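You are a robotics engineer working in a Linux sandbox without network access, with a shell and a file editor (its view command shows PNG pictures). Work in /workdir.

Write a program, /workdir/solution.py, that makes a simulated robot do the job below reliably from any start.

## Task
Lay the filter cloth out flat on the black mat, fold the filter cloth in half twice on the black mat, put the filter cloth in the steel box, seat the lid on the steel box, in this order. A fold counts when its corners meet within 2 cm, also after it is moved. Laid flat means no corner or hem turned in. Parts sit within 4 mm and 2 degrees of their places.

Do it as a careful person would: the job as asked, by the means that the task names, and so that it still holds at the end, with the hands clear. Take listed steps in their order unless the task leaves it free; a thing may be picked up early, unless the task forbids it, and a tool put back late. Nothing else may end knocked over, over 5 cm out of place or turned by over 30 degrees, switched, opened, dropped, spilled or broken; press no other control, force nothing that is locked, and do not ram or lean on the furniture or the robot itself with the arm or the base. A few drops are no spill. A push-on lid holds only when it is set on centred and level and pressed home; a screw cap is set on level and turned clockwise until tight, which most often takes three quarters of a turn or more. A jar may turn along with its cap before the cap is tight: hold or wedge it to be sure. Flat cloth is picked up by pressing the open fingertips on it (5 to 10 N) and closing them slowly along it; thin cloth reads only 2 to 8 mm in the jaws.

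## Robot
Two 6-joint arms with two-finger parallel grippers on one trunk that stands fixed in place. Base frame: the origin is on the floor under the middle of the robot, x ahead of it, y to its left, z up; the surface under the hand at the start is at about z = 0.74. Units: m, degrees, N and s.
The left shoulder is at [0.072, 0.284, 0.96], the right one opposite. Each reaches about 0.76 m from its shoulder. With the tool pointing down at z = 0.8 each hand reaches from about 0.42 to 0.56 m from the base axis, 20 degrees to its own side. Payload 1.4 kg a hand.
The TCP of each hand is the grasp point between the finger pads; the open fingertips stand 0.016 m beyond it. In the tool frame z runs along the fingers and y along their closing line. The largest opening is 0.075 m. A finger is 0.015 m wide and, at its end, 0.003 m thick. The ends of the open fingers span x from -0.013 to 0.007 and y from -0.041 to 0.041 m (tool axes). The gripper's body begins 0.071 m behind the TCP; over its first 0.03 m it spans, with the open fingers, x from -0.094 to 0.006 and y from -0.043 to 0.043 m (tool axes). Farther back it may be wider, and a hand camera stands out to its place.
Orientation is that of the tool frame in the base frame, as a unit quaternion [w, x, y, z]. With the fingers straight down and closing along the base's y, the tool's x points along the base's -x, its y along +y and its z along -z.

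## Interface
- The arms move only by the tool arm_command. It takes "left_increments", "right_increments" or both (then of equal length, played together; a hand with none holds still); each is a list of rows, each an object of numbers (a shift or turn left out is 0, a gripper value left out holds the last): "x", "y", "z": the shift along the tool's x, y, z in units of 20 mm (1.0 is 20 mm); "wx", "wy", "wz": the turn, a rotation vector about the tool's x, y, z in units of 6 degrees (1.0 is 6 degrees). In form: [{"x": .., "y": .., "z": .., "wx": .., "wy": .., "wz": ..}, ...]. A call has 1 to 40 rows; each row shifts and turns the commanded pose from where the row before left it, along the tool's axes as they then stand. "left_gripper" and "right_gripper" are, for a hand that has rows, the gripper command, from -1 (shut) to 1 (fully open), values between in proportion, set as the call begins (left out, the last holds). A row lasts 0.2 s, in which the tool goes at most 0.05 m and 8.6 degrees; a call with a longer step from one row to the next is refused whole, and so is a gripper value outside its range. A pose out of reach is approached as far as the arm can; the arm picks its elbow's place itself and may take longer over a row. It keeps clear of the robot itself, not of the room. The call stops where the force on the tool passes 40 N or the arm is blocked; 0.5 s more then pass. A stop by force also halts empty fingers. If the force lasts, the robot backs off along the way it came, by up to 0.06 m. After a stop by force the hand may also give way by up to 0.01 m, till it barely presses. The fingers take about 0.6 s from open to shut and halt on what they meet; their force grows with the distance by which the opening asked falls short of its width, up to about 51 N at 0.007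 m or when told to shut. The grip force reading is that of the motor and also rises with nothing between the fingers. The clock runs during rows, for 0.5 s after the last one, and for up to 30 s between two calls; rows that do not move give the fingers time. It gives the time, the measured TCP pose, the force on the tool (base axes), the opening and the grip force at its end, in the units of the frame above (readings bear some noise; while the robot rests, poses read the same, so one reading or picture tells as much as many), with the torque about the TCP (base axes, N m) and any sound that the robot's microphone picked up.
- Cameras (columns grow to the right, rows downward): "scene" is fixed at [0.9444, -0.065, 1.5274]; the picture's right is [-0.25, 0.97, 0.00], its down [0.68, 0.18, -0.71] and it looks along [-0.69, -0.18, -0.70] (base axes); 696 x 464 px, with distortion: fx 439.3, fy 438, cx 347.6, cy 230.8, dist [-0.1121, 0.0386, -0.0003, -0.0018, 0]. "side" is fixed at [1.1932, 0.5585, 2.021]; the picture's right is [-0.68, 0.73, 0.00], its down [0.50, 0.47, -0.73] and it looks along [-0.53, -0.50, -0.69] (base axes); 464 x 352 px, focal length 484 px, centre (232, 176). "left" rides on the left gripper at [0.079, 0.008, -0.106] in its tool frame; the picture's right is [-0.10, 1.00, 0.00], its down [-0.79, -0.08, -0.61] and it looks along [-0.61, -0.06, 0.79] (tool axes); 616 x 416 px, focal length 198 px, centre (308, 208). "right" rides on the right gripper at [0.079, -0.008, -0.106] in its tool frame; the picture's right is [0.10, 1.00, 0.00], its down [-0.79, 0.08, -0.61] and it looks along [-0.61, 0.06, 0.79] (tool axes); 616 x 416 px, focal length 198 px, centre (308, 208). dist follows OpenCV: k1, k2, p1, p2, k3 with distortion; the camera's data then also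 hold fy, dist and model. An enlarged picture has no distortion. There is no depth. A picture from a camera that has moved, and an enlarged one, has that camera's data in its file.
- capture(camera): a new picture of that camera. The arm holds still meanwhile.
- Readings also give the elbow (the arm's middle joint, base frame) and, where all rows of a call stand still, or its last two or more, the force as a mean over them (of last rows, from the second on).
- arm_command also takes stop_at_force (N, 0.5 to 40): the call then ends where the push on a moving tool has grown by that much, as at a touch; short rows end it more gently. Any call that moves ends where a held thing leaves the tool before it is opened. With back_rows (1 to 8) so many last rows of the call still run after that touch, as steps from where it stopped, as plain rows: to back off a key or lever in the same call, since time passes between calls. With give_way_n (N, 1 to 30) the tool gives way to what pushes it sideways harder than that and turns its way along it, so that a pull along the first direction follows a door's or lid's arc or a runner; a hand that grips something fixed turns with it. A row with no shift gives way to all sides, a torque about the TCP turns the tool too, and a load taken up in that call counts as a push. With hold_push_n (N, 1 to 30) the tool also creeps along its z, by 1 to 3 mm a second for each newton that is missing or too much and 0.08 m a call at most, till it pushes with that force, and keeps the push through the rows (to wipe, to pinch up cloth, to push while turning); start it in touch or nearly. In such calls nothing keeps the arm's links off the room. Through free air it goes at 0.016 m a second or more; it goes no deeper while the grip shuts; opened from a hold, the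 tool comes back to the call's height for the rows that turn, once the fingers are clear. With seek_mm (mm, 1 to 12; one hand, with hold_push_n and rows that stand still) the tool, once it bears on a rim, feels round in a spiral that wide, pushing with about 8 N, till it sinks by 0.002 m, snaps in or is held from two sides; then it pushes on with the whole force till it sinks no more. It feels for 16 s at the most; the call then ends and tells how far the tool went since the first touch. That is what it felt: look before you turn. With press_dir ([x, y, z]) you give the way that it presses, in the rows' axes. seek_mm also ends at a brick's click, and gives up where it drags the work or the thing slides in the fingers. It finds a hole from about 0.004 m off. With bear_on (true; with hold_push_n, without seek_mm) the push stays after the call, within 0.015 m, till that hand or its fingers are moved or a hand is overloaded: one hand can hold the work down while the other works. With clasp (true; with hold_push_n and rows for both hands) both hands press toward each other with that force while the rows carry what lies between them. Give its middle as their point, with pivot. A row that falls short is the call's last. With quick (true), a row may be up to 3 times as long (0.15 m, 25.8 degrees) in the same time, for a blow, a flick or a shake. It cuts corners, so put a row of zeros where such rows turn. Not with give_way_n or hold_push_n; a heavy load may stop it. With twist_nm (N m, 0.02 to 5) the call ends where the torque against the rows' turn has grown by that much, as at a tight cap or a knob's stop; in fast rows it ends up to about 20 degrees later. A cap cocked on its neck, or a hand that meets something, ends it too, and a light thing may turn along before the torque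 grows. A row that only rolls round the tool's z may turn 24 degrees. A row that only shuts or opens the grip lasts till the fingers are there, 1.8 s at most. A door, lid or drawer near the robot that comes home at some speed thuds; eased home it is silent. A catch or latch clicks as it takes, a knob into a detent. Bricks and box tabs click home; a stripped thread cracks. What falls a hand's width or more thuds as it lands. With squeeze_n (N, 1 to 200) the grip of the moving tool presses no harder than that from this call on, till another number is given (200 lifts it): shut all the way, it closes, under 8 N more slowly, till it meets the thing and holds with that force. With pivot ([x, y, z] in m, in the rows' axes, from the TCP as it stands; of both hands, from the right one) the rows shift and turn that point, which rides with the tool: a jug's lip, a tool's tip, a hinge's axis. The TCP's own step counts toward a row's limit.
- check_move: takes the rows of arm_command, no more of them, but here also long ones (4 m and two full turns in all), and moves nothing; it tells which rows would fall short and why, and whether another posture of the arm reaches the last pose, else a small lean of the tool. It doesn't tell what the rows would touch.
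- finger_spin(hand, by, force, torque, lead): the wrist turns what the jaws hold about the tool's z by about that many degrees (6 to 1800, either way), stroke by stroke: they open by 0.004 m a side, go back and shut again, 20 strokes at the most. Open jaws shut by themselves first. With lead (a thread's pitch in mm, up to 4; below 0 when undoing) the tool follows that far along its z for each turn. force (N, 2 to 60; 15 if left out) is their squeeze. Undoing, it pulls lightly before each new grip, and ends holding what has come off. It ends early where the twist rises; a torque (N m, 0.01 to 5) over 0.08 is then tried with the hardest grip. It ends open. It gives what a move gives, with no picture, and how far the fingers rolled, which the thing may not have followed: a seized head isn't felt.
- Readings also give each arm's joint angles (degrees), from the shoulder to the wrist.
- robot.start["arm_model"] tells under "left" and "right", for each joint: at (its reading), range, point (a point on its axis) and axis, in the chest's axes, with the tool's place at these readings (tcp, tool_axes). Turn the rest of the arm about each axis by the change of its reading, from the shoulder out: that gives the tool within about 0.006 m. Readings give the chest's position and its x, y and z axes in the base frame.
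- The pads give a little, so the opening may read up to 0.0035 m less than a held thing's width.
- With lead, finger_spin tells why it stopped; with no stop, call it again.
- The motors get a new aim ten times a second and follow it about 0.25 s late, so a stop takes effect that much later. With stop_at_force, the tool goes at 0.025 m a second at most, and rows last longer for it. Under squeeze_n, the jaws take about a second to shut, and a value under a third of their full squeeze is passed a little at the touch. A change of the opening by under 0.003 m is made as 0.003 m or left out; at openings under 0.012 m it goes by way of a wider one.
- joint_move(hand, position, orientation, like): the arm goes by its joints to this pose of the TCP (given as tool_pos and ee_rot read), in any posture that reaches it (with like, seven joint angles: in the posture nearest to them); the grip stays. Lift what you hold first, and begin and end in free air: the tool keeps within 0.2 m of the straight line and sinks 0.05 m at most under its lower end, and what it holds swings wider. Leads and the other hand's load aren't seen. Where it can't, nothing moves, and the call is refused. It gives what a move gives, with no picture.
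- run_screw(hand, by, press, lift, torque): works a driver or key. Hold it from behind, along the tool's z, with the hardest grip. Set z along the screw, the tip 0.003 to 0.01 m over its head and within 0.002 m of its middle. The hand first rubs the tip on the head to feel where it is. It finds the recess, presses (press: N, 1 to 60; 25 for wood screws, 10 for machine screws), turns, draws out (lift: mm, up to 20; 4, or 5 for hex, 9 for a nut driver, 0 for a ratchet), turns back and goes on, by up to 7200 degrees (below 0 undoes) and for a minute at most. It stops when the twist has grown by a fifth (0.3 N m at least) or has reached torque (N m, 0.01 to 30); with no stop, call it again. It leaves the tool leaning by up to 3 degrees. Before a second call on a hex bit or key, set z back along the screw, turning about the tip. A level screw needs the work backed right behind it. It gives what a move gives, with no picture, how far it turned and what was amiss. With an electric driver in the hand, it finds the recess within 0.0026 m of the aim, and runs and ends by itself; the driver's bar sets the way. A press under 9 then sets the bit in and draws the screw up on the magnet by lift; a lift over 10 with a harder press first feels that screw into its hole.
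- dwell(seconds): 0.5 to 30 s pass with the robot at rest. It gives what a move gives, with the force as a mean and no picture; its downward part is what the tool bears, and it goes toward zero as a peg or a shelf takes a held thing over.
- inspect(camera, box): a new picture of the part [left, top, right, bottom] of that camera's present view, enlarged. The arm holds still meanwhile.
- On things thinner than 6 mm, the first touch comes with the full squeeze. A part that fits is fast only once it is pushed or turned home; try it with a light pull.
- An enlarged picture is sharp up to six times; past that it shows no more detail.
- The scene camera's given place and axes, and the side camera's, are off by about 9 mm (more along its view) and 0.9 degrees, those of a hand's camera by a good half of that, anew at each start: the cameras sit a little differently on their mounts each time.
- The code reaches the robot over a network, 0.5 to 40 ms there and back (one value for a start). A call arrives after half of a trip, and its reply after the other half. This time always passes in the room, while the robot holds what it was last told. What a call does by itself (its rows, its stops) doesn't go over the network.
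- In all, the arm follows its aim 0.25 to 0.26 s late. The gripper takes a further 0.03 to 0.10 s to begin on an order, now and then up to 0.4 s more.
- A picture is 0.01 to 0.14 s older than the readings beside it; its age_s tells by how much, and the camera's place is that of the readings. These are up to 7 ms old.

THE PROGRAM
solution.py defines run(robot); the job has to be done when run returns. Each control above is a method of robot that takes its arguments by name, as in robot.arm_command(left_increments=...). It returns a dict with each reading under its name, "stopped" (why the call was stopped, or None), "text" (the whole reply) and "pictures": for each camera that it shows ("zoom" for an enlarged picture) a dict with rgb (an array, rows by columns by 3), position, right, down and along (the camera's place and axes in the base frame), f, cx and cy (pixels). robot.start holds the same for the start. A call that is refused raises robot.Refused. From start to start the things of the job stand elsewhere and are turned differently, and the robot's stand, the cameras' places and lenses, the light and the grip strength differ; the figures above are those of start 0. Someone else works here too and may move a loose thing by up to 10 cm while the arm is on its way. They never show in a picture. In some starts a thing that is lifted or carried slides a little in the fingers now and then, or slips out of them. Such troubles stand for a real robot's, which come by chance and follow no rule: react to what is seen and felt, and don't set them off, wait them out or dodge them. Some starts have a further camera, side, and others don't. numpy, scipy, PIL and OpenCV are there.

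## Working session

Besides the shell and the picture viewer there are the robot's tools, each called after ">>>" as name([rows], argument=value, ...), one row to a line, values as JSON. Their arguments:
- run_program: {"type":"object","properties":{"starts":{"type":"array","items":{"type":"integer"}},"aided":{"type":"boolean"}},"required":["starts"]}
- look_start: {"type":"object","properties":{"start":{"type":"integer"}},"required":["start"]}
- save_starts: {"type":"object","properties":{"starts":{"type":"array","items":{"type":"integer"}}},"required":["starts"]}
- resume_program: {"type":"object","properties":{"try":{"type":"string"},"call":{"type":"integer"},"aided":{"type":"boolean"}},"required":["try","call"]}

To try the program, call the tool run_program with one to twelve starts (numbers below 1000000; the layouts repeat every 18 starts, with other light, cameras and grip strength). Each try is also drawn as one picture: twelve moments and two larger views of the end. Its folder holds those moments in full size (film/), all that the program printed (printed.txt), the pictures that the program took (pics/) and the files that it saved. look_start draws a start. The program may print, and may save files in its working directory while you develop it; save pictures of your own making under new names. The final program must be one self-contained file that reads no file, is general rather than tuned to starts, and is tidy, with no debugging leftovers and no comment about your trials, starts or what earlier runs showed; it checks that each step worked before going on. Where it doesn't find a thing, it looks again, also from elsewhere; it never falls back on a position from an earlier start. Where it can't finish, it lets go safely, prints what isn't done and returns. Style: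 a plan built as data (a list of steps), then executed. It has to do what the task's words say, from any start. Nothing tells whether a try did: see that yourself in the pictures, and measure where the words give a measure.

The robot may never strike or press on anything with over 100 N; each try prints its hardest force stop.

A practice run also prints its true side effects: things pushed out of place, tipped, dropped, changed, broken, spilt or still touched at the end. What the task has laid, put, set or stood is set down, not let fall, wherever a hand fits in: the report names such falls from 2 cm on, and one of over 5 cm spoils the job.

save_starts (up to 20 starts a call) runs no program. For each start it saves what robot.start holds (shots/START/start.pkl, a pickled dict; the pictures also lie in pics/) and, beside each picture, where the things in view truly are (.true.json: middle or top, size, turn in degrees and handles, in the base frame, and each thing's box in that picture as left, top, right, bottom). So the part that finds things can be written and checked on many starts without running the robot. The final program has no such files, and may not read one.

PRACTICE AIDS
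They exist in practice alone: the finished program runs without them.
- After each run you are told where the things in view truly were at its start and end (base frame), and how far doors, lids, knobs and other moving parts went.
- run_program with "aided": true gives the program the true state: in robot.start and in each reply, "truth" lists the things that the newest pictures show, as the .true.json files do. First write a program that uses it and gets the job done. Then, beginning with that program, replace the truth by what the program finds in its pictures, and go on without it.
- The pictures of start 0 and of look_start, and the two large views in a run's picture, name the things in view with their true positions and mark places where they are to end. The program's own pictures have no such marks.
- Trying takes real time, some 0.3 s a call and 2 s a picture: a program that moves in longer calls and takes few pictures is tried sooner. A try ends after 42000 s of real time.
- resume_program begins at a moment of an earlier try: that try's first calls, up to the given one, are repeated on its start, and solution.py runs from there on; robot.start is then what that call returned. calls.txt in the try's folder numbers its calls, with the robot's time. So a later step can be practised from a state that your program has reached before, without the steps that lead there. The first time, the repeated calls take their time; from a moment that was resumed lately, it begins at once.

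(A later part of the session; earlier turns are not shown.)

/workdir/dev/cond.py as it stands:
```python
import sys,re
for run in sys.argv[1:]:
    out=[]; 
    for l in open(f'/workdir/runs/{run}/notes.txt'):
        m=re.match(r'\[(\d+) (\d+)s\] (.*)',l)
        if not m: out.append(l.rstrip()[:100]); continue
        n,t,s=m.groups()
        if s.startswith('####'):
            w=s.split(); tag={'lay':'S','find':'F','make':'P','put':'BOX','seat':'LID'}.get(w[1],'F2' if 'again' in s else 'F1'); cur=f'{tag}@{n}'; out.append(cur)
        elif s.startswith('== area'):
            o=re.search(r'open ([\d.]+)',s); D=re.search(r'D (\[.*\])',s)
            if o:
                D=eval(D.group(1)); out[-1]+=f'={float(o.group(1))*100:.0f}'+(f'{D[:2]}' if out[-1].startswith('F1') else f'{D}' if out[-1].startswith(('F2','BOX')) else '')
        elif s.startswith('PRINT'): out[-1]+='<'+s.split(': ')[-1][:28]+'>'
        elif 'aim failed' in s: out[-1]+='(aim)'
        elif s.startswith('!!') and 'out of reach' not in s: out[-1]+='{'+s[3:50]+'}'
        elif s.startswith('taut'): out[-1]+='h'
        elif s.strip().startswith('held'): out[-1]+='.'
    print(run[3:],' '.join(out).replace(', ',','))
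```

>>> run_program(starts=[1,2,4,5,7,8,10,12,13,14,15,17], aided=true)

```text
start 1: the program ran to its end; ended at 173 s after 153 calls; force stops 1, the hardest at 40 N; side effects: filter cloth is still touched; picture: runs/021_start1/film.png
truly, at the start (base frame, m): filter cloth middle [0.336, 0.196, 0.759], its own corners [[0.384, 0.274, 0.742], [0.355, 0.116, 0.743], [0.354, 0.059, 0.743], [0.232, 0.208, 0.741]], 28% lying open; black mat top [0.43, -0.07, 0.742], turned -90.0 degrees; cloth box top [0.33, -0.387, 0.744], turned -90.0 degrees; steel lid middle [0.659, -0.388, 0.757], turned -176.0 degrees; steel box middle [0.33, -0.387, 0.765], turned -90.0 degrees
truly, at the end (base frame, m): filter cloth middle [0.44, -0.041, 0.747], its own corners [[0.608, -0.069, 0.743], [0.601, -0.08, 0.744], [0.344, 0.099, 0.743], [0.341, 0.071, 0.743]], 45% lying open; black mat top [0.43, -0.07, 0.742], turned -90.0 degrees; cloth box top [0.33, -0.387, 0.744], turned -90.0 degrees; steel lid middle [0.659, -0.388, 0.757], turned -176.0 degrees; steel box middle [0.33, -0.387, 0.765], turned -90.0 degrees

start 2: the program ran to its end; ended at 249 s after 199 calls; force stops 0; side effects: none; picture: runs/021_start2/film.png
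truly, at the start (base frame, m): filter cloth middle [0.433, 0.255, 0.755], its own corners [[0.466, 0.332, 0.743], [0.505, 0.214, 0.741], [0.466, 0.142, 0.741], [0.308, 0.277, 0.741]], 27% lying open; black mat top [0.53, -0.07, 0.742], turned -90.0 degrees; cloth box top [0.43, -0.387, 0.744], turned -90.0 degrees; steel lid middle [0.683, -0.403, 0.757], turned -106.0 degrees; steel box middle [0.43, -0.387, 0.765], turned -90.0 degrees
truly, at the end (base frame, m): filter cloth middle [0.405, -0.378, 0.752], its own corners [[0.451, -0.314, 0.745], [0.465, -0.334, 0.747], [0.493, -0.286, 0.745], [0.454, -0.286, 0.77]], 28% lying open; black mat top [0.53, -0.07, 0.742], turned -90.0 degrees; cloth box top [0.428, -0.385, 0.744], turned -90.0 degrees; steel lid middle [0.683, -0.403, 0.757], turned -106.0 degrees; steel box middle [0.428, -0.385, 0.765], turned -90.0 degrees

start 4: the program ran to its end; ended at 263 s after 214 calls; force stops 0; side effects: none; picture: runs/021_start4/film.png
truly, at the start (base frame, m): filter cloth middle [0.426, 0.224, 0.759], its own corners [[0.469, 0.3, 0.742], [0.477, 0.153, 0.749], [0.457, 0.109, 0.743], [0.357, 0.251, 0.741]], 27% lying open; black mat top [0.53, -0.07, 0.742], turned -90.0 degrees; cloth box top [0.43, -0.387, 0.744], turned -90.0 degrees; steel lid middle [0.706, -0.343, 0.758], turned 3.0 degrees; steel box middle [0.43, -0.387, 0.765], turned -90.0 degrees
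truly, at the end (base frame, m): filter cloth middle [0.4, -0.391, 0.753], its own corners [[0.477, -0.312, 0.745], [0.49, -0.323, 0.745], [0.44, -0.302, 0.75], [0.482, -0.333, 0.748]], 23% lying open; black mat top [0.53, -0.07, 0.742], turned -90.0 degrees; cloth box top [0.43, -0.387, 0.744], turned -90.0 degrees; steel lid middle [0.706, -0.343, 0.758], turned 3.0 degrees; steel box middle [0.43, -0.387, 0.765], turned -90.0 degrees

start 5: the program ran to its end; ended at 165 s after 131 calls; force stops 0; side effects: none; picture: runs/021_start5/film.png
truly, at the start (base frame, m): filter cloth middle [0.428, 0.245, 0.755], its own corners [[0.451, 0.319, 0.742], [0.494, 0.209, 0.741], [0.464, 0.128, 0.743], [0.287, 0.281, 0.741]], 29% lying open; black mat top [0.48, -0.02, 0.742], turned -90.0 degrees; cloth box top [0.38, -0.337, 0.744], turned -90.0 degrees; steel lid middle [0.647, -0.348, 0.757], turned 171.0 degrees; steel box middle [0.38, -0.337, 0.765], turned -90.0 degrees
truly, at the end (base frame, m): filter cloth middle [0.514, 0.046, 0.753], its own corners [[0.646, -0.051, 0.763], [0.635, -0.042, 0.743], [0.422, 0.172, 0.743], [0.45, 0.19, 0.744]], 35% lying open; black mat top [0.48, -0.02, 0.742], turned -90.0 degrees; cloth box top [0.38, -0.337, 0.744], turned -90.0 degrees; steel lid middle [0.647, -0.348, 0.757], turned 171.0 degrees; steel box middle [0.38, -0.337, 0.765], turned -90.0 degrees

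start 7: the program ran to its end; ended at 220 s after 178 calls; force stops 0; side effects: none; picture: runs/021_start7/film.png
truly, at the start (base frame, m): filter cloth middle [0.343, 0.367, 0.756], its own corners [[0.364, 0.458, 0.742], [0.421, 0.341, 0.741], [0.404, 0.249, 0.741], [0.205, 0.378, 0.741]], 30% lying open; black mat top [0.43, 0.03, 0.742], turned -90.0 degrees; cloth box top [0.33, -0.287, 0.744], turned -90.0 degrees; steel lid middle [0.623, -0.29, 0.757], turned -103.0 degrees; steel box middle [0.33, -0.287, 0.765], turned -90.0 degrees
truly, at the end (base frame, m): filter cloth middle [0.313, -0.311, 0.757], its own corners [[0.376, -0.329, 0.745], [0.331, -0.318, 0.747], [0.336, -0.206, 0.745], [0.377, -0.193, 0.745]], 29% lying open; black mat top [0.43, 0.03, 0.742], turned -90.0 degrees; cloth box top [0.33, -0.287, 0.744], turned -90.0 degrees; steel lid middle [0.623, -0.29, 0.757], turned -103.0 degrees; steel box middle [0.33, -0.287, 0.765], turned -90.0 degrees

start 8: the program ran to its end; ended at 304 s after 242 calls; force stops 1, the hardest at 40 N; side effects: none; picture: runs/021_start8/film.png
truly, at the start (base frame, m): filter cloth middle [0.433, 0.312, 0.757], its own corners [[0.473, 0.395, 0.742], [0.509, 0.26, 0.744], [0.479, 0.2, 0.743], [0.339, 0.329, 0.741]], 28% lying open; black mat top [0.48, 0.03, 0.742], turned -90.0 degrees; cloth box top [0.38, -0.287, 0.744], turned -90.0 degrees; steel lid middle [0.678, -0.251, 0.758], turned -132.0 degrees; steel box middle [0.38, -0.287, 0.765], turned -90.0 degrees
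truly, at the end (base frame, m): filter cloth middle [0.344, -0.3, 0.752], its own corners [[0.468, -0.243, 0.745], [0.39, -0.235, 0.745], [0.367, -0.231, 0.745], [0.438, -0.24, 0.764]], 27% lying open; black mat top [0.48, 0.03, 0.742], turned -90.0 degrees; cloth box top [0.379, -0.287, 0.744], turned -90.0 degrees; steel lid middle [0.678, -0.251, 0.758], turned -132.0 degrees; steel box middle [0.379, -0.287, 0.765], turned -90.0 degrees

start 10: the program ran to its end; ended at 229 s after 185 calls; force stops 0; side effects: none; picture: runs/021_start10/film.png
truly, at the start (base frame, m): filter cloth middle [0.313, 0.327, 0.757], its own corners [[0.341, 0.419, 0.743], [0.386, 0.278, 0.741], [0.375, 0.209, 0.743], [0.198, 0.303, 0.741]], 27% lying open; black mat top [0.43, 0.03, 0.742], turned -90.0 degrees; cloth box top [0.33, -0.287, 0.744], turned -90.0 degrees; steel lid middle [0.639, -0.254, 0.758], turned 104.0 degrees; steel box middle [0.33, -0.287, 0.765], turned -90.0 degrees
truly, at the end (base frame, m): filter cloth middle [0.466, 0.073, 0.75], its own corners [[0.318, 0.252, 0.753], [0.473, 0.028, 0.743], [0.551, -0.141, 0.751], [0.439, 0.049, 0.743]], 39% lying open; black mat top [0.43, 0.03, 0.742], turned -90.0 degrees; cloth box top [0.33, -0.287, 0.744], turned -90.0 degrees; steel lid middle [0.639, -0.254, 0.758], turned 104.0 degrees; steel box middle [0.33, -0.287, 0.765], turned -90.0 degrees

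start 12: the program ran to its end; ended at 282 s after 233 calls; force stops 0; side effects: none; picture: runs/021_start12/film.png
truly, at the start (base frame, m): filter cloth middle [0.421, 0.213, 0.758], its own corners [[0.411, 0.322, 0.744], [0.511, 0.198, 0.753], [0.506, 0.154, 0.751], [0.361, 0.16, 0.743]], 28% lying open; black mat top [0.48, -0.02, 0.742], turned -90.0 degrees; cloth box top [0.38, -0.337, 0.744], turned -90.0 degrees; steel lid middle [0.667, -0.355, 0.757], turned -13.0 degrees; steel box middle [0.38, -0.337, 0.765], turned -90.0 degrees
truly, at the end (base frame, m): filter cloth middle [0.384, -0.331, 0.758], its own corners [[0.427, -0.326, 0.745], [0.473, -0.391, 0.751], [0.424, -0.25, 0.745], [0.405, -0.303, 0.745]], 28% lying open; black mat top [0.48, -0.02, 0.742], turned -90.0 degrees; cloth box top [0.38, -0.337, 0.744], turned -90.0 degrees; steel lid middle [0.667, -0.355, 0.757], turned -13.0 degrees; steel box middle [0.38, -0.337, 0.765], turned -90.0 degrees

start 13: the program ran to its end; ended at 240 s after 194 calls; force stops 1, the hardest at 46 N; side effects: none; picture: runs/021_start13/film.png
truly, at the start (base frame, m): filter cloth middle [0.429, 0.252, 0.758], its own corners [[0.464, 0.34, 0.743], [0.502, 0.197, 0.741], [0.467, 0.133, 0.743], [0.354, 0.272, 0.741]], 25% lying open; black mat top [0.48, -0.02, 0.742], turned -90.0 degrees; cloth box top [0.38, -0.337, 0.744], turned -90.0 degrees; steel lid middle [0.643, -0.302, 0.758], turned -8.0 degrees; steel box middle [0.38, -0.337, 0.765], turned -90.0 degrees
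truly, at the end (base frame, m): filter cloth middle [0.461, -0.074, 0.757], its own corners [[0.399, -0.124, 0.743], [0.518, -0.109, 0.743], [0.512, -0.07, 0.743], [0.425, -0.044, 0.775]], 25% lying open; black mat top [0.48, -0.02, 0.742], turned -90.0 degrees; cloth box top [0.38, -0.337, 0.744], turned -90.0 degrees; steel lid middle [0.643, -0.302, 0.758], turned -8.0 degrees; steel box middle [0.38, -0.337, 0.765], turned -90.0 degrees

start 14: the program ran to its end; ended at 245 s after 193 calls; force stops 1, the hardest at 40 N; side effects: none; picture: runs/021_start14/film.png
truly, at the start (base frame, m): filter cloth middle [0.302, 0.295, 0.757], its own corners [[0.348, 0.389, 0.743], [0.377, 0.239, 0.759], [0.358, 0.192, 0.741], [0.203, 0.298, 0.741]], 29% lying open; black mat top [0.43, -0.07, 0.742], turned -90.0 degrees; cloth box top [0.33, -0.387, 0.744], turned -90.0 degrees; steel lid middle [0.608, -0.395, 0.757], turned 176.0 degrees; steel box middle [0.33, -0.387, 0.765], turned -90.0 degrees
truly, at the end (base frame, m): filter cloth middle [0.329, -0.418, 0.757], its own corners [[0.364, -0.44, 0.745], [0.412, -0.439, 0.748], [0.359, -0.316, 0.751], [0.417, -0.321, 0.745]], 29% lying open; black mat top [0.43, -0.07, 0.742], turned -90.0 degrees; cloth box top [0.33, -0.387, 0.744], turned -90.0 degrees; steel lid middle [0.608, -0.395, 0.757], turned 176.0 degrees; steel box middle [0.33, -0.387, 0.765], turned -90.0 degrees

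start 15: the program ran to its end; ended at 221 s after 178 calls; force stops 0; side effects: none; picture: runs/021_start15/film.png
truly, at the start (base frame, m): filter cloth middle [0.392, 0.264, 0.757], its own corners [[0.423, 0.333, 0.742], [0.46, 0.213, 0.741], [0.408, 0.143, 0.741], [0.335, 0.298, 0.741]], 22% lying open; black mat top [0.48, -0.07, 0.742], turned -90.0 degrees; cloth box top [0.38, -0.387, 0.744], turned -90.0 degrees; steel lid middle [0.644, -0.39, 0.757], turned 85.0 degrees; steel box middle [0.38, -0.387, 0.765], turned -90.0 degrees
truly, at the end (base frame, m): filter cloth middle [0.361, -0.417, 0.761], its own corners [[0.454, -0.453, 0.758], [0.448, -0.32, 0.749], [0.384, -0.308, 0.745], [0.408, -0.433, 0.75]], 29% lying open; black mat top [0.48, -0.07, 0.742], turned -90.0 degrees; cloth box top [0.379, -0.386, 0.744], turned -90.0 degrees; steel lid middle [0.644, -0.39, 0.757], turned 85.0 degrees; steel box middle [0.379, -0.386, 0.765], turned -90.0 degrees

start 17: the program ran to its end; ended at 277 s after 237 calls; force stops 0; side effects: none; picture: runs/021_start17/film.png
truly, at the start (base frame, m): filter cloth middle [0.399, 0.304, 0.757], its own corners [[0.391, 0.382, 0.743], [0.477, 0.292, 0.741], [0.479, 0.201, 0.743], [0.255, 0.291, 0.741]], 29% lying open; black mat top [0.48, 0.03, 0.742], turned -90.0 degrees; cloth box top [0.38, -0.287, 0.744], turned -90.0 degrees; steel lid middle [0.642, -0.254, 0.758], turned -76.0 degrees; steel box middle [0.38, -0.287, 0.765], turned -90.0 degrees
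truly, at the end (base frame, m): filter cloth middle [0.343, -0.3, 0.755], its own corners [[0.422, -0.23, 0.745], [0.438, -0.249, 0.745], [0.432, -0.247, 0.753], [0.346, -0.226, 0.745]], 23% lying open; black mat top [0.48, 0.03, 0.742], turned -90.0 degrees; cloth box top [0.375, -0.282, 0.744], turned -92.0 degrees; steel lid middle [0.642, -0.254, 0.758], turned -76.0 degrees; steel box middle [0.375, -0.282, 0.765], turned -92.0 degrees
```

```bash
cd /workdir; for s in 1 2 4 5 7 8 10 12 13 14 15 17; do echo "=== $s"; head -1 runs/021_start$s/notes.txt | cut -c40-; sed -n '/fold the cloth in half 1/,$p' runs/021_start$s/notes.txt | grep -v -e anchor -e 'out of reach' -e THINGS -e '  miss' -e 'press ' -e swept | cut -c1-260; done 2>&1 | head -150
```

```text
=== 1
'fill': 0.8, 'first': 'scoop', 'regrip': 1}
[98 128s] #### fold the cloth in half 1
[105 136s]    line l [1, -4]
[106 136s]    line r [1, 0]
[110 140s]    line l [0, 3]
[114 144s]    line l [0, 1]
[119 148s]    held l w22 z8 pinch 8 tool [[152, -6, -2]] r w22 z10 pinch 30 tool [[148, -30, 6]]
[121 155s]   span [284, 286]
[123 155s]    hanging tips z [182, 155] span 0.286 w [22, 22] corners(fwd,left,z) [[-37, 164, 62], [8, 173, 64], [-49, -136, 1], [9, -127, 49]] D [46, 76, 295, 300, 307, 320]
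[131 162s]    laid tips z [17, 11] span 0.280 w [22, 20] corners(fwd,left,z) [[103, 147, 1], [128, 161, 1], [120, -152, 3], [133, -152, 1]] D [13, 28, 300, 301, 313, 313]
[143 168s] == area 0.0407 open 0.450 top 0.767 [[178, 1, 1], [171, -10, 2], [-86, 169, 1], [-89, 141, 1]] D [13, 28, 301, 301, 313, 313]
[143 168s] shape [150, 347] fill 0.806
[143 168s] folded_once True
[143 168s] #### fold the cloth in half again 1
[143 168s] PRINT fold the cloth in half again: the line to fold on does not show
[153 172s] == area 0.0420 open 0.450 top 0.767 [[178, 1, 1], [171, -10, 2], [-86, 169, 1], [-89, 141, 1]] D [13, 28, 301, 301, 313, 313]
=== 2
'fill': 0.8, 'first': 'pinch', 'regrip': 1}
[106 139s] #### fold the cloth in half 1
[113 149s]    line l [0, -3]
[114 149s]    line r [1, 2]
[118 152s]    line l [-1, -2]
[119 152s]    line r [0, 0]
[123 156s]    line l [1, -3]
[127 159s]    line l [0, 0]
[131 163s]    held l w24 z9 pinch 2 tool [[8, -134, 1]] r w24 z9 pinch -2 tool [[-17, -143, -1]]
[133 170s]   span [289, 298]
[135 170s]    hanging tips z [173, 175] span 0.298 w [24, 24] corners(fwd,left,z) [[-13, 148, 32], [7, 161, 25], [-23, -163, 28], [16, -160, 32]] D [24, 40, 309, 312, 320, 325]
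[138 174s]    laid tips z [12, 7] span 0.298 w [24, 24] corners(fwd,left,z) [[146, 163, 13], [148, 156, 1], [146, -158, 11], [149, -164, 1]] D [12, 14, 315, 320, 322, 327]
[147 181s] == area 0.0509 open 0.510 top 0.755 [[-129, 179, 13], [-122, 177, 1], [149, 7, 1], [143, 7, 11]] D [12, 14, 315, 320, 322, 327]
[147 181s] shape [160, 326] fill 1.007
[147 181s] folded_once True
[147 181s] #### fold the cloth in half again 1
[154 190s]    line l [-2, 1]
[155 190s]    line r [-2, 1]
[159 194s]    held l w24 z13 pinch 32 tool [[134, 31, -44], [-139, 27, 36]] r w20 z8 pinch 26 tool [[138, 134, 25], [142, 129, 35]]
[161 200s]   span [103, 117]
[163 200s]    hanging tips z [177, 161] span 0.117 w [24, 20] corners(fwd,left,z) [[-29, 100, 57], [-23, 41, 16], [-18, 81, 35], [3, 79, 62]] D [31, 34, 38, 45, 65, 72]
[166 205s]    laid tips z [19, 16] span 0.109 w [24, 20] corners(fwd,left,z) [[110, 85, 1], [119, 62, 3], [127, 80, 16], [159, 62, 1]] D [23, 24, 25, 39, 40, 54]
[175 215s] == area 0.0239 open 0.260 top 0.785 [[-28, 68, 1], [-18, 44, 3], [21, 46, 1], [-10, 63, 16]] D [24, 24, 26, 38, 39, 54]
[175 215s] shape [159, 180] fill 0.946
[175 215s] folded_twice True
[175 215s] #### put the cloth in the box 1
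[181 224s]    regrip l w304 z14 pinch 32 tool [[-66, 47, 78], [-73, 24, 89]] r w300 z10 pinch 26 tool [[-78, 93, 112], [-70, 117, 112]]
[184 227s]    held l w32 z17 pinch 32 tool [[-62, 53, 76], [-69, 30, 87]] r w20 z15 pinch 26 tool [[-72, 85, 115], [-63, 109, 116]]
[186 235s]   span [117, 112]
[188 235s]    hanging tips z [243, 235] span 0.112 w [32, 20] corners(fwd,left,z) [[-15, 63, 90], [5, 60, 106], [35, 83, 96], [49, 103, 149]] D [26, 39, 55, 58, 75, 96]
[191 240s]    laid tips z [35, 18] span 0.103 w [28, 20] corners(fwd,left,z) [[97, 80, 3], [99, 107, 31], [110, 60, 5], [137, 108, 3]] D [24, 39, 47, 49, 55, 55]
[199 249s] == area 0.0177 open 0.280 top 0.791 [[-79, -244, 3], [-65, -264, 5], [-37, -216, 3], [-76, -216, 28]] D [24, 38, 46, 50, 54, 56]
[199 249s] boxed [167, 238, 334, 246] [3, 0, 0, 0]
[199 249s] boxed True
=== 4
'fill': 0.8, 'first': 'scoop', 'regrip': 1}
[106 135s] #### fold the cloth in half 1
[113 144s]    line l [1, -3]
[114 144s]    line r [1, 1]
[118 148s]    line l [-1, 2]
[122 151s]    line l [0, -3]
[126 155s]    line l [0, -1]
[131 160s]    held l w23 z7 pinch 6 tool [[-154, 23, 4]] r w20 z9 pinch 34 tool [[135, -26, 6]]
[133 166s]   span [284, 286]
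[135 166s]    hanging tips z [182, 167] span 0.286 w [23, 20] corners(fwd,left,z) [[-28, 177, 60], [-2, 160, 65], [-19, -139, 11], [-6, -146, 64]] D [32, 55, 304, 306, 320, 324]
[138 170s]    laid tips z [14, 8] span 0.278 w [23, 20] corners(fwd,left,z) [[109, 169, 4], [141, 156, 1], [112, -160, 1], [137, -153, 1]] D [26, 34, 308, 317, 323, 328]
[147 182s] == area 0.0467 open 0.480 top 0.766 [[131, 3, 1], [-153, 156, 5], [-124, 174, 1], [123, -22, 2]] D [26, 34, 307, 315, 323, 328]
[147 182s] shape [161, 328] fill 0.923
[147 182s] folded_once True
[147 182s] #### fold the cloth in half again 1
[156 193s]    line l [2, -3]
[157 193s]    line r [-4, 5]
[161 197s]    line l [3, -8]
[162 197s]    line r [1, -8]
[166 202s]    line l [0, -2]
[167 202s]    line r [2, -1]
[171 206s]    line l [1, 1]
[175 212s]    held l w20 z20 pinch 25 tool [[-111, 16, 56], [-116, -10, 64]] r w22 z7 pinch 24 tool [[-151, 93, 26], [-143, 119, 31]]
[177 218s]   span [111, 126]
[179 218s]    hanging tips z [174, 168] span 0.126 w [20, 22] corners(fwd,left,z) [[-34, 55, 11], [-20, 72, 36], [32, 49, 32], [34, 44, 31]] D [5, 33, 56, 60, 69, 71]
[182 223s]    laid tips z [16, 17] span 0.121 w [20, 22] corners(fwd,left,z) [[104, 81, 16], [138, 48, 1], [148, 70, 1], [156, 50, 1]] D [18, 22, 24, 48, 49, 62]
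[191 229s] == area 0.0253 open 0.270 top 0.770 [[11, 55, 1], [3, 33, 1], [-29, 67, 12], [17, 35, 1]] D [14, 21, 23, 43, 48, 57]
[191 229s] shape [166, 174] fill 0.999
[191 229s] folded_twice True
[191 229s] #### put the cloth in the box 1
[196 236s]    regrip l w299 z11 pinch 25 tool [[-80, 27, 73], [-89, -4, 110]] r w301 z11 pinch 24 tool [[-96, 74, 125], [-87, 116, 102]]
[199 239s]    held l w25 z16 pinch 25 tool [[-73, 34, 71], [-82, 5, 109]] r w22 z14 pinch 24 tool [[-88, 73, 126], [-79, 116, 102]]
[201 248s]   span [126, 120]
[203 248s]    hanging tips z [248, 238] span 0.120 w [25, 22] corners(fwd,left,z) [[-7, 76, 108], [26, 69, 91], [27, 45, 107], [31, 69, 109]] D [19, 25, 29, 37, 38, 46]
[206 253s]    laid tips z [33, 19] span 0.110 w [25, 22] corners(fwd,left,z) [[84, 90, 10], [121, 82, 4], [126, 61, 6], [134, 70, 3]] D [12, 17, 21, 39, 51, 54]
[214 262s] == area 0.0164 open 0.230 top 0.788 [[-53, -242, 3], [-40, -253, 3], [-90, -232, 8], [-48, -263, 6]] D [13, 17, 22, 39, 52, 54]
[214 262s] boxed [111, 192, 268, 236] [1, 0, 0, 0]
[214 262s] boxed True
=== 5
'fill': 0.8, 'first': 'pinch', 'regrip': 1}
[98 126s] #### fold the cloth in half 1
[105 136s]    line l [-1, -4]
[106 136s]    line r [1, 4]
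[110 140s]    line l [-1, 1]
[111 140s]    line r [-1, 1]
[115 143s]    held l w23 z6 pinch 5 tool [[11, -142, -6]] r w23 z11 pinch -3 tool [[-4, -137, 3]]
[116 148s] !! stopped in row 19 (right hand): the arm was blocked; the commanded pose is now the measured one
[116 148s] PRINT fold the cloth in half: the cloth was lost on the way
[131 164s] == area 0.0326 open 0.350 top 0.792 [[166, -31, 21], [155, -22, 1], [-58, 192, 1], [-30, 210, 2]] D [25, 33, 297, 302, 311, 317]
=== 7
'fill': 0.8, 'first': 'scoop', 'regrip': 0}
[98 123s] #### fold the cloth in half 1
[105 132s]    line l [2, -6]
[106 132s]    line r [-2, 7]
[110 135s]    line l [0, 3]
[111 135s]    line r [1, -6]
[115 139s]    line l [-1, -1]
[116 139s]    line r [0, -1]
[120 143s]    held l w23 z12 pinch 26 tool [[-152, 32, 5]] r w23 z10 pinch 25 tool [[-153, -25, 5]]
[122 149s]   span [270, 280]
[124 149s]    hanging tips z [178, 163] span 0.280 w [23, 23] corners(fwd,left,z) [[-14, 166, 55], [2, 168, 59], [-40, -145, 8], [18, -150, 51]] D [17, 72, 315, 318, 319, 320]
[127 154s]    laid tips z [13, 12] span 0.271 w [23, 23] corners(fwd,left,z) [[106, 157, 3], [134, 163, 1], [110, -160, 4], [120, -165, 1]] D [11, 29, 317, 322, 324, 328]
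[136 161s] == area 0.0444 open 0.460 top 0.775 [[167, -16, 1], [-111, 145, 4], [-101, 172, 1], [158, -22, 4]] D [11, 29, 317, 321, 324, 327]
[136 161s] shape [159, 327] fill 0.879
[136 161s] folded_once False
[136 161s] #### fold the cloth in half again 1
[143 170s]    line l [1, -3]
[144 170s]    line r [-3, 1]
[148 174s]    line l [-1, 4]
[152 178s]    line l [0, -1]
[156 182s]    held l w21 z8 pinch 30 tool [[153, -2, 8], [-153, 11, 1]] r w21 z9 pinch 14 tool [[149, 104, 28], [-157, 116, 28]]
[158 188s]   span [106, 122]
[160 188s]    hanging tips z [177, 173] span 0.122 w [21, 21] corners(fwd,left,z) [[-36, 84, 44], [46, 90, 75], [-97, -11, 1], [-26, -38, 1]] D [76, 88, 120, 130, 165, 189]
[163 193s]    laid tips z [13, 19] span 0.117 w [21, 21] corners(fwd,left,z) [[96, 82, 1], [127, 83, 1], [112, -13, 5], [201, -77, 7]] D [31, 96, 97, 109, 176, 190]
[163 193s] #### put the cloth in the box 1
[165 201s]   span [122, 126]
[167 201s]    hanging tips z [222, 234] span 0.126 w [21, 21] corners(fwd,left,z) [[-33, 58, 82], [48, 81, 107], [-49, -50, 56], [4, -88, 36]] D [68, 87, 113, 158, 171, 188]
[170 206s]    laid tips z [21, 18] span 0.122 w [21, 21] corners(fwd,left,z) [[78, 86, 3], [118, 100, 3], [75, -26, 5], [120, -36, 3]] D [43, 45, 112, 129, 133, 136]
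[178 219s] == area 0.0169 open 0.290 top 0.813 [[-54, -359, 3], [-99, -348, 5], [-94, -236, 3], [-53, -223, 3]] D [43, 46, 112, 129, 133, 136]
[178 219s] boxed [257, 180, 292, 284] [2, 0, 0, 0]
[178 219s] boxed True
=== 8
'fill': 0.8, 'first': 'pinch', 'regrip': 0}
[152 198s] #### fold the cloth in half 1
[159 209s]    line l [-2, -2]
[160 209s]    line r [-2, 5]
[164 212s]    line l [0, -2]
[165 212s]    line r [2, -1]
[169 216s]    line l [0, -2]
[173 219s]    line l [0, 0]
[177 224s]    held l w23 z10 pinch 0 tool [[9, -142, 6]] r w19 z10 pinch -4 tool [[-2, 139, -9]]
[179 229s]   span [296, 302]
[181 229s]    hanging tips z [174, 181] span 0.302 w [23, 19] corners(fwd,left,z) [[-7, 149, 27], [5, 158, 26], [-4, -168, 44], [15, -161, 45]] D [15, 21, 312, 318, 319, 326]
[184 234s]    laid tips z [13, 3] span 0.293 w [23, 19] corners(fwd,left,z) [[150, 148, 6], [150, 161, 3], [134, -173, 1], [136, -154, 20]] D [14, 27, 302, 316, 321, 335]
[193 241s] == area 0.0492 open 0.510 top 0.762 [[145, -22, 1], [-109, 175, 5], [-120, 183, 3], [130, -9, 20]] D [14, 27, 302, 316, 321, 335]
[193 241s] shape [159, 332] fill 0.973
[193 241s] folded_once True
```

```bash
cd /workdir; for s in 8 10 12 13 14 15 17; do echo "=== $s"; head -1 runs/021_start$s/notes.txt | cut -c50-; sed -n '/fold the cloth in half 1/,$p' runs/021_start$s/notes.txt | grep -v -e anchor -e 'out of reach' -e THINGS -e '  miss' -e 'press ' -e swept -e '  line' -e shape -e 'span \[' -e boxed -e folded_| cut -c1-220 | sed 's/corners(fwd,left,z)//; s/, /,/g'; done 2>&1 | tail -n +7; python3 dev/cond.py $(cd runs; ls -d 021_*) | cut -c1-150
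```

```text
[193 241s] == area 0.0492 open 0.510 top 0.762 [[145,-22,1],[-109,175,5],[-120,183,3],[130,-9,20]] D [14,27,302,316,321,335]
[193 241s] #### fold the cloth in half again 1
[209 258s] !! stopped in row 4 (left hand): the force on the tool passed its limit at 40 N (the readings are from after the stop); the commanded
[220 267s]    held l w23 z6 pinch 27 tool [[-144,1,-11],[144,23,-7]] r w23 z7 pinch 28 tool [[-145,114,10],[142,132,30]]
[224 273s]    hanging tips z [170,170] span 0.125 w [23,23]  [[-35,75,43],[0,48,14],[0,72,43],[41,60,45]] D [35,38,42,53,53,77]
[227 278s]    laid tips z [17,14] span 0.117 w [23,23]  [[93,77,2],[95,73,1],[138,67,17],[165,59,1]] D [4,33,46,48,72,74]
[227 278s] #### put the cloth in the box 1
[231 286s]    hanging tips z [237,235] span 0.132 w [23,23]  [[-34,65,100],[1,61,101],[31,46,74],[44,65,105]] D [35,39,43,43,73,78]
[234 290s]    laid tips z [22,19] span 0.122 w [23,23]  [[63,62,3],[87,56,3],[135,47,22],[165,41,3]] D [25,36,52,75,79,103]
[242 304s] == area 0.0180 open 0.270 top 0.790 [[-12,-273,3],[-90,-265,3],[-113,-261,3],[-42,-270,22]] D [23,36,52,74,78,102]
=== 10
.8, 'first': 'scoop', 'regrip': 2}
=== 12
.8, 'first': 'pinch', 'regrip': 2}
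[96 122s] #### fold the cloth in half 1
[112 139s]    held l w22 z5 pinch -1 tool [[21,-144,7]] r w22 z15 pinch -1 tool [[-5,-145,13]]
[116 145s]    hanging tips z [180,174] span 0.303 w [22,22]  [[1,170,30],[18,159,32],[-3,-148,30],[6,-160,35]] D [16,21,308,318,319,330]
[119 150s]    laid tips z [12,4] span 0.300 w [22,22]  [[148,160,5],[150,164,1],[143,-161,18],[144,-154,9]] D [6,11,314,318,321,325]
[128 156s] == area 0.0506 open 0.500 top 0.760 [[-126,181,1],[137,2,9],[142,-2,18],[-124,177,5]] D [6,11,314,318,321,325]
[128 156s] #### fold the cloth in half again 1
[155 184s]    held l w21 z12 pinch 33 tool [[-132,28,1],[-135,26,-3]] r w19 z10 pinch 14 tool [[-141,143,29],[-143,143,24]]
[159 190s]    hanging tips z [173,179] span 0.127 w [21,19]  [[-78,50,16],[-71,39,22],[9,50,38],[25,53,48]] D [14,19,82,90,101,108]
[162 195s]    laid tips z [17,14] span 0.121 w [21,19]  [[91,55,1],[93,49,1],[135,78,10],[138,74,9]] D [5,6,50,51,51,52]
[171 202s] == area 0.0233 open 0.260 top 0.788 [[-21,39,1],[27,56,9],[24,60,10],[-19,32,1]] D [5,7,50,52,52,52]
[171 202s] #### put the cloth in the box 1
[186 218s]    held l w21 z9 pinch 22 tool [[-114,39,-6],[-112,46,-8],[-146,68,-20],[-158,57,-22]] r w0 z25 pinch 18 tool [[-116,104,50],[-114,111,53],[-147,137,55],[-159,129,46]]
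[200 238s]    held r w0 z41 pinch 26 tool [[-108,74,76],[-106,81,78],[-140,106,85],[-152,98,76]]
[214 259s]    held r w18 z37 pinch 25 tool [[-123,53,64],[-121,60,67],[-154,85,74],[-166,76,65]]
[221 267s]    hanging tips z [221,233] span 0.054 w [19,16]  [[-17,1,64],[-11,68,102],[-7,-23,36],[14,-41,26]] D [29,38,65,77,113,135]
[224 272s]    laid tips z [18,17] span 0.054 w [19,16]  [[93,52,3],[103,107,3],[119,33,4],[177,-23,9]] D [32,56,76,80,112,150]
[232 282s] == area 0.0225 open 0.280 top 0.792 [[-53,-306,3],[-7,-371,9],[-56,-230,3],[-75,-283,3]] D [32,56,76,80,111,149]
=== 13
.8, 'first': 'scoop', 'regrip': 1}
[96 119s] #### fold the cloth in half 1
[120 141s]    held l w24 z12 pinch 24 tool [[-146,20,9]] r w18 z7 pinch 22 tool [[129,6,-7]]
[124 147s]    hanging tips z [178,164] span 0.288 w [24,18]  [[-40,173,43],[23,169,68],[-34,-136,27],[-11,-146,46]] D [32,68,309,312,317,320]
[127 152s]    laid tips z [12,13] span 0.281 w [21,18]  [[128,161,1],[134,157,1],[93,-133,1],[100,-159,11]] D [8,28,294,297,318,322]
[136 159s] == area 0.0418 open 0.440 top 0.774 [[-132,161,1],[97,-28,1],[122,-36,11],[-124,164,1]] D [9,28,293,297,317,322]
[136 159s] #### fold the cloth in half again 1
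[160 186s]    held l w21 z12 pinch 27 tool [[-115,-14,31],[-135,-4,20]] r w21 z9 pinch 25 tool [[-124,82,25],[-143,97,16]]
[164 192s]    hanging tips z [178,164] span 0.118 w [21,21]  [[-29,74,32],[74,72,59],[-79,-8,1],[2,-100,1]] D [101,107,123,180,182,195]
[167 197s]    laid tips z [16,14] span 0.112 w [21,21]  [[91,43,5],[143,87,3],[137,-3,1],[194,-109,1]] D [65,68,90,120,183,202]
[176 209s] == area 0.0325 open 0.340 top 0.785 [[17,-21,1],[73,-127,1],[22,68,7],[-29,24,3]] D [64,67,89,120,182,202]
[176 209s] #### put the cloth in the box 1
[178 216s] !! stopped in row 10 (right hand): the force on the tool passed its limit at 46 N (the readings are from after the stop); the command
[180 216s]    regrip l w303 z9 pinch 27 tool [[-60,-4,73],[-99,45,96]] r w300 z6 pinch 25 tool [[-84,85,99],[-113,33,121]]
[183 219s]    held l w75 z9 pinch 27 tool [[-59,-4,73],[-99,45,97]] r w0 z6 pinch 25 tool [[-83,86,98],[-112,33,121]]
[184 226s] PRINT put the cloth in the box: the cloth was lost on the way
[194 240s] == area 0.0217 open 0.250 top 0.800 [[-81,-104,1],[38,-89,1],[32,-50,1],[-55,-24,33]] D [39,90,96,118,120,125]
=== 14
.8, 'first': 'pinch', 'regrip': 1}
[100 130s] #### fold the cloth in half 1
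[121 151s]    held l w24 z9 pinch -1 tool [[1,-130,5]] r w18 z10 pinch 1 tool [[-21,-135,4]]
[125 157s]    hanging tips z [179,174] span 0.299 w [24,18]  [[-9,148,44],[-9,159,33],[-14,-164,41],[3,-150,33]] D [15,23,299,310,312,323]
[128 162s]    laid tips z [9,11] span 0.296 w [24,18]  [[137,149,3],[149,152,3],[142,-170,1],[144,-166,2]] D [5,12,315,318,320,322]
[137 169s] == area 0.0510 open 0.500 top 0.757 [[194,-7,1],[-76,164,3],[-72,175,3],[191,-3,2]] D [5,12,315,318,320,322]
[137 169s] #### fold the cloth in half again 1
[154 187s]    held l w18 z12 pinch 30 tool [[-146,13,25],[148,25,-16]] r w24 z8 pinch 20 tool [[139,130,33],[136,137,33]]
[158 193s]    hanging tips z [160,171] span 0.125 w [18,24]  [[-19,48,20],[-5,39,12],[27,43,9],[31,41,26]] D [18,19,32,38,47,51]
[161 198s]    laid tips z [14,13] span 0.119 w [18,24]  [[98,78,7],[123,56,10],[148,63,4],[161,68,1]] D [14,27,33,41,52,64]
[170 210s] == area 0.0233 open 0.250 top 0.776 [[99,51,1],[61,39,7],[37,60,7],[87,46,3]] D [13,27,32,40,52,63]
[170 210s] #### put the cloth in the box 1
[172 218s] !! stopped in row 9 (left hand): the force on the tool passed its limit at 40 N (the readings are from after the stop); the commanded
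[174 218s]    regrip l w297 z8 pinch 30 tool [[-76,26,71],[-92,8,92]] r w304 z6 pinch 20 tool [[-86,107,100],[-101,81,111]]
[177 221s]    held l w18 z8 pinch 30 tool [[-77,26,71],[-92,8,92]] r w24 z6 pinch 20 tool [[-87,107,100],[-102,81,112]]
[181 229s]    hanging tips z [227,235] span 0.134 w [18,24]  [[19,31,77],[20,51,93],[10,-76,25],[21,-48,45]] D [26,36,85,110,119,144]
[184 234s]    laid tips z [36,17] span 0.127 w [18,24]  [[102,80,10],[159,79,3],[114,-43,3],[163,-39,7]] D [49,58,118,123,130,133]
[193 244s] == area 0.0209 open 0.290 top 0.817 [[-66,-370,3],[-18,-369,6],[-71,-246,9],[-13,-251,3]] D [48,59,118,124,130,134]
=== 15
.8, 'first': 'scoop', 'regrip': 0}
[96 124s] #### fold the cloth in half 1
[113 140s]    held l w22 z5 pinch 23 tool [[150,24,2]] r w22 z9 pinch 27 tool [[-154,-28,1]]
[117 146s]    hanging tips z [178,173] span 0.283 w [22,22]  [[-24,171,59],[27,169,64],[-36,-146,23],[8,-155,51]] D [51,53,320,324,324,327]
[120 150s]    laid tips z [12,7] span 0.278 w [22,22]  [[91,160,2],[120,168,5],[112,-143,1],[151,-156,3]] D [31,41,305,312,322,326]
[129 162s] == area 0.0443 open 0.450 top 0.782 [[112,-18,1],[144,7,3],[-143,161,6],[-153,132,2]] D [31,41,305,312,322,326]
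[129 162s] #### fold the cloth in half again 1
[156 188s]    held l w18 z19 pinch 28 tool [[-140,-18,35],[141,37,-6]] r w20 z8 pinch 19 tool [[151,90,26],[-153,91,24]]
[160 193s]    hanging tips z [163,177] span 0.135 w [18,22]  [[-17,57,28],[45,19,11],[-67,-41,1],[-23,-70,1]] D [52,75,113,113,127,130]
[163 199s]    laid tips z [14,13] span 0.135 w [18,20]  [[106,72,1],[158,56,3],[150,-49,10],[151,-39,1]] D [13,54,95,106,119,129]
[163 199s] #### put the cloth in the box 1
[167 207s]    hanging tips z [224,234] span 0.144 w [18,20]  [[-23,60,85],[34,22,68],[-35,-63,55],[6,-86,56]] D [47,71,109,112,127,152]
[170 212s]    laid tips z [31,17] span 0.139 w [18,20]  [[76,85,3],[140,75,7],[103,-39,9],[152,-57,16]] D [52,65,120,127,133,162]
[178 221s] == area 0.0175 open 0.290 top 0.806 [[-26,-383,16],[-32,-250,7],[-96,-238,3],[-72,-363,8]] D [51,65,120,127,133,162]
=== 17
.8, 'first': 'pinch', 'regrip': 0}
[96 120s] #### fold the cloth in half 1
[118 143s] !! stopped in row 3 (right hand): the held thing left the tool; the commanded pose is now the measured one
[120 143s]    held l w17 z8 pinch 3 tool [[32,-145,8]] r w0 z8 pinch 0 tool [[3,150,0]]
[136 160s]    held r w23 z9 pinch 0 tool [[1,139,2]]
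[140 165s]    hanging tips z [179,169] span 0.297 w [17,23]  [[-6,167,28],[29,158,36],[3,-148,28],[18,-160,27]] D [19,38,308,316,319,328]
[143 171s]    laid tips z [12,7] span 0.292 w [17,23]  [[148,157,3],[150,161,1],[141,-166,1],[143,-168,10]] D [4,9,323,326,327,329]
[153 180s] == area 0.0506 open 0.500 top 0.757 [[-121,180,1],[146,-8,1],[149,-8,10],[-119,177,3]] D [4,9,323,326,327,329]
[153 180s] #### fold the cloth in half again 1
[176 205s] !! stopped in row 4 (right hand): the held thing left the tool; the commanded pose is now the measured one
[178 205s]    held l w25 z14 pinch 26 tool [[-143,26,10],[-146,26,1]] r w0 z7 pinch 20 tool [[135,142,33],[148,138,35]]
[189 219s] !! stopped in row 3 (right hand): the held thing left the tool; the commanded pose is now the measured one
[190 219s]    held r w0 z6 pinch 14 tool [[140,141,41],[153,138,42]]
[214 243s]    held r w32 z8 pinch 23 tool [[146,117,44],[-149,118,45]]
[218 249s]    hanging tips z [171,178] span 0.111 w [25,32]  [[-61,49,36],[-52,43,19],[39,13,40],[45,16,51]] D [12,20,98,105,106,111]
[221 254s]    laid tips z [15,20] span 0.103 w [25,32]  [[84,60,1],[122,51,7],[146,35,1],[146,35,10]] D [9,30,30,39,67,68]
[221 254s] #### put the cloth in the box 1
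[225 262s]    hanging tips z [232,233] span 0.115 w [25,32]  [[-35,50,89],[-3,47,72],[47,28,96],[53,35,109]] D [16,37,58,68,85,91]
[228 267s]    laid tips z [21,17] span 0.111 w [25,32]  [[46,60,3],[120,56,3],[130,39,11],[136,38,3]] D [10,21,25,73,86,92]
[237 277s] == area 0.0206 open 0.230 top 0.800 [[-58,-260,3],[-42,-279,3],[-48,-277,11],[-134,-256,3]] D [10,21,25,76,89,95]
_start1 F@12=28 S@26.=38 S@45.h=68 S@70.h=99 F1@98.=45[13,28] F2@143<the line to fold on does not>=45[13,28,301,301,313,313]
_start10 F@12=27 S@26.=41 S@45.h=53 S@73.h=98 S@100(aim)=98 S@114.h=92 S@141(aim)=92 S@155..=39
_start12 F@12=28 S@26.=38 S@45.h=79 S@69.h=100 F1@96.=50[6,11] F2@128.=26[5,7,50,52,52,52] BOX@171...=28[32,56,76,80,111,149]
_start13 F@12=25 S@26.=42 S@45.h=76 S@71.h=98 F1@96.=44[9,28] F2@136.=34[64,67,89,120,182,202] BOX@176{stopped in row 10 (right hand): the force on th
_start14 F@12=29 S@26.=44 S@48.h=54 S@75.h=98 F1@100.=50[5,12] F2@137.=25[13,27,32,40,52,63] BOX@170{stopped in row 9 (left hand): the force on the }.
_start15 F@12=22 S@26.=36 S@45.h=48 S@71.h=98 F1@96.=45[31,41] F2@129. BOX@163=29[51,65,120,127,133,162]
_start17 F@12=29 S@26.=33 S@46.h=55 S@71.h=99 F1@96{stopped in row 3 (right hand): the held thing l}..=50[4,9] F2@153{stopped in row 4 (right hand): t
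_start2 F@12=27 S@26.=35 S@45..h=60 S@81.h=99 F1@106.=51[12,14] F2@147.=26[24,24,26,38,39,54] BOX@175.=28[24,38,46,50,54,56]
_start4 F@12=27 S@26.=34 S@45.h=51 S@73.h=100 F1@106.=48[26,34] F2@147.=27[14,21,23,43,48,57] BOX@191.=23[13,17,22,39,52,54]
_start5 F@12=29 S@26.=42 S@45.h=80 S@71.h=97 F1@98.{stopped in row 19 (right hand): the arm was blo}<the cloth was lost on the wa>=35[25,33]
_start7 F@12=30 S@26.=54 S@45.h=67 S@71.h=99 F1@98.=46[11,29] F2@136. BOX@163=29[43,46,112,129,133,136]
_start8 F@12=28 S@26.=41 S@45.h=53 S@75.h=99 S@101.h=100 S@127.h=100 F1@152.=51[14,27] F2@193{stopped in row 4 (left hand): the force on the }. BOX@22
```

```bash
cd /workdir; cat dev/sh2.py; python3 dev/sh2.py 4 480 021_start2:134,135,136,139,140,162,163,167 021_start4:134,135,139,140 2>&1 | tail -3
```

```text
# sh2.py cols w run:n ... raw pictures from several runs
exec(open('/workdir/dev/load.py').read())
cols,w=int(sys.argv[1]),int(sys.argv[2]); ims=[]; L={}
for a in sys.argv[3:]:
    run,ns=a.split(':'); G=L.setdefault(run,Log(run))
    for n in map(int,ns.split(',')):
        p=next(iter(G.by[n]['reply']['pictures'].values())); im=cv2.imdecode(np.frombuffer(p['rgb'],np.uint8),1)[:,:,::-1].copy()
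        im=cv2.resize(im,(w,int(w*im.shape[0]/im.shape[1])),interpolation=cv2.INTER_AREA)
        cv2.putText(im,f"{run[4:]} {n} {G.by[n]['args']['camera']}",(4,16),0,.55,(0,255,255),2); ims.append(im)
sheet(ims,cols)
  File "/workdir/dev/sh2.py", line 7, in <module>
    p=next(iter(G.by[n]['reply']['pictures'].values())); im=cv2.imdecode(np.frombuffer(p['rgb'],np.uint8),1)[:,:,::-1].copy()
StopIteration
```

```bash
cd /workdir; python3 dev/sh2.py 4 480 021_start12:115,116,118,119,158,159,161,162 021_start14:157,158,160,161,180,181,183,184 2>&1 | tail -3
```

```text
(no output)
```

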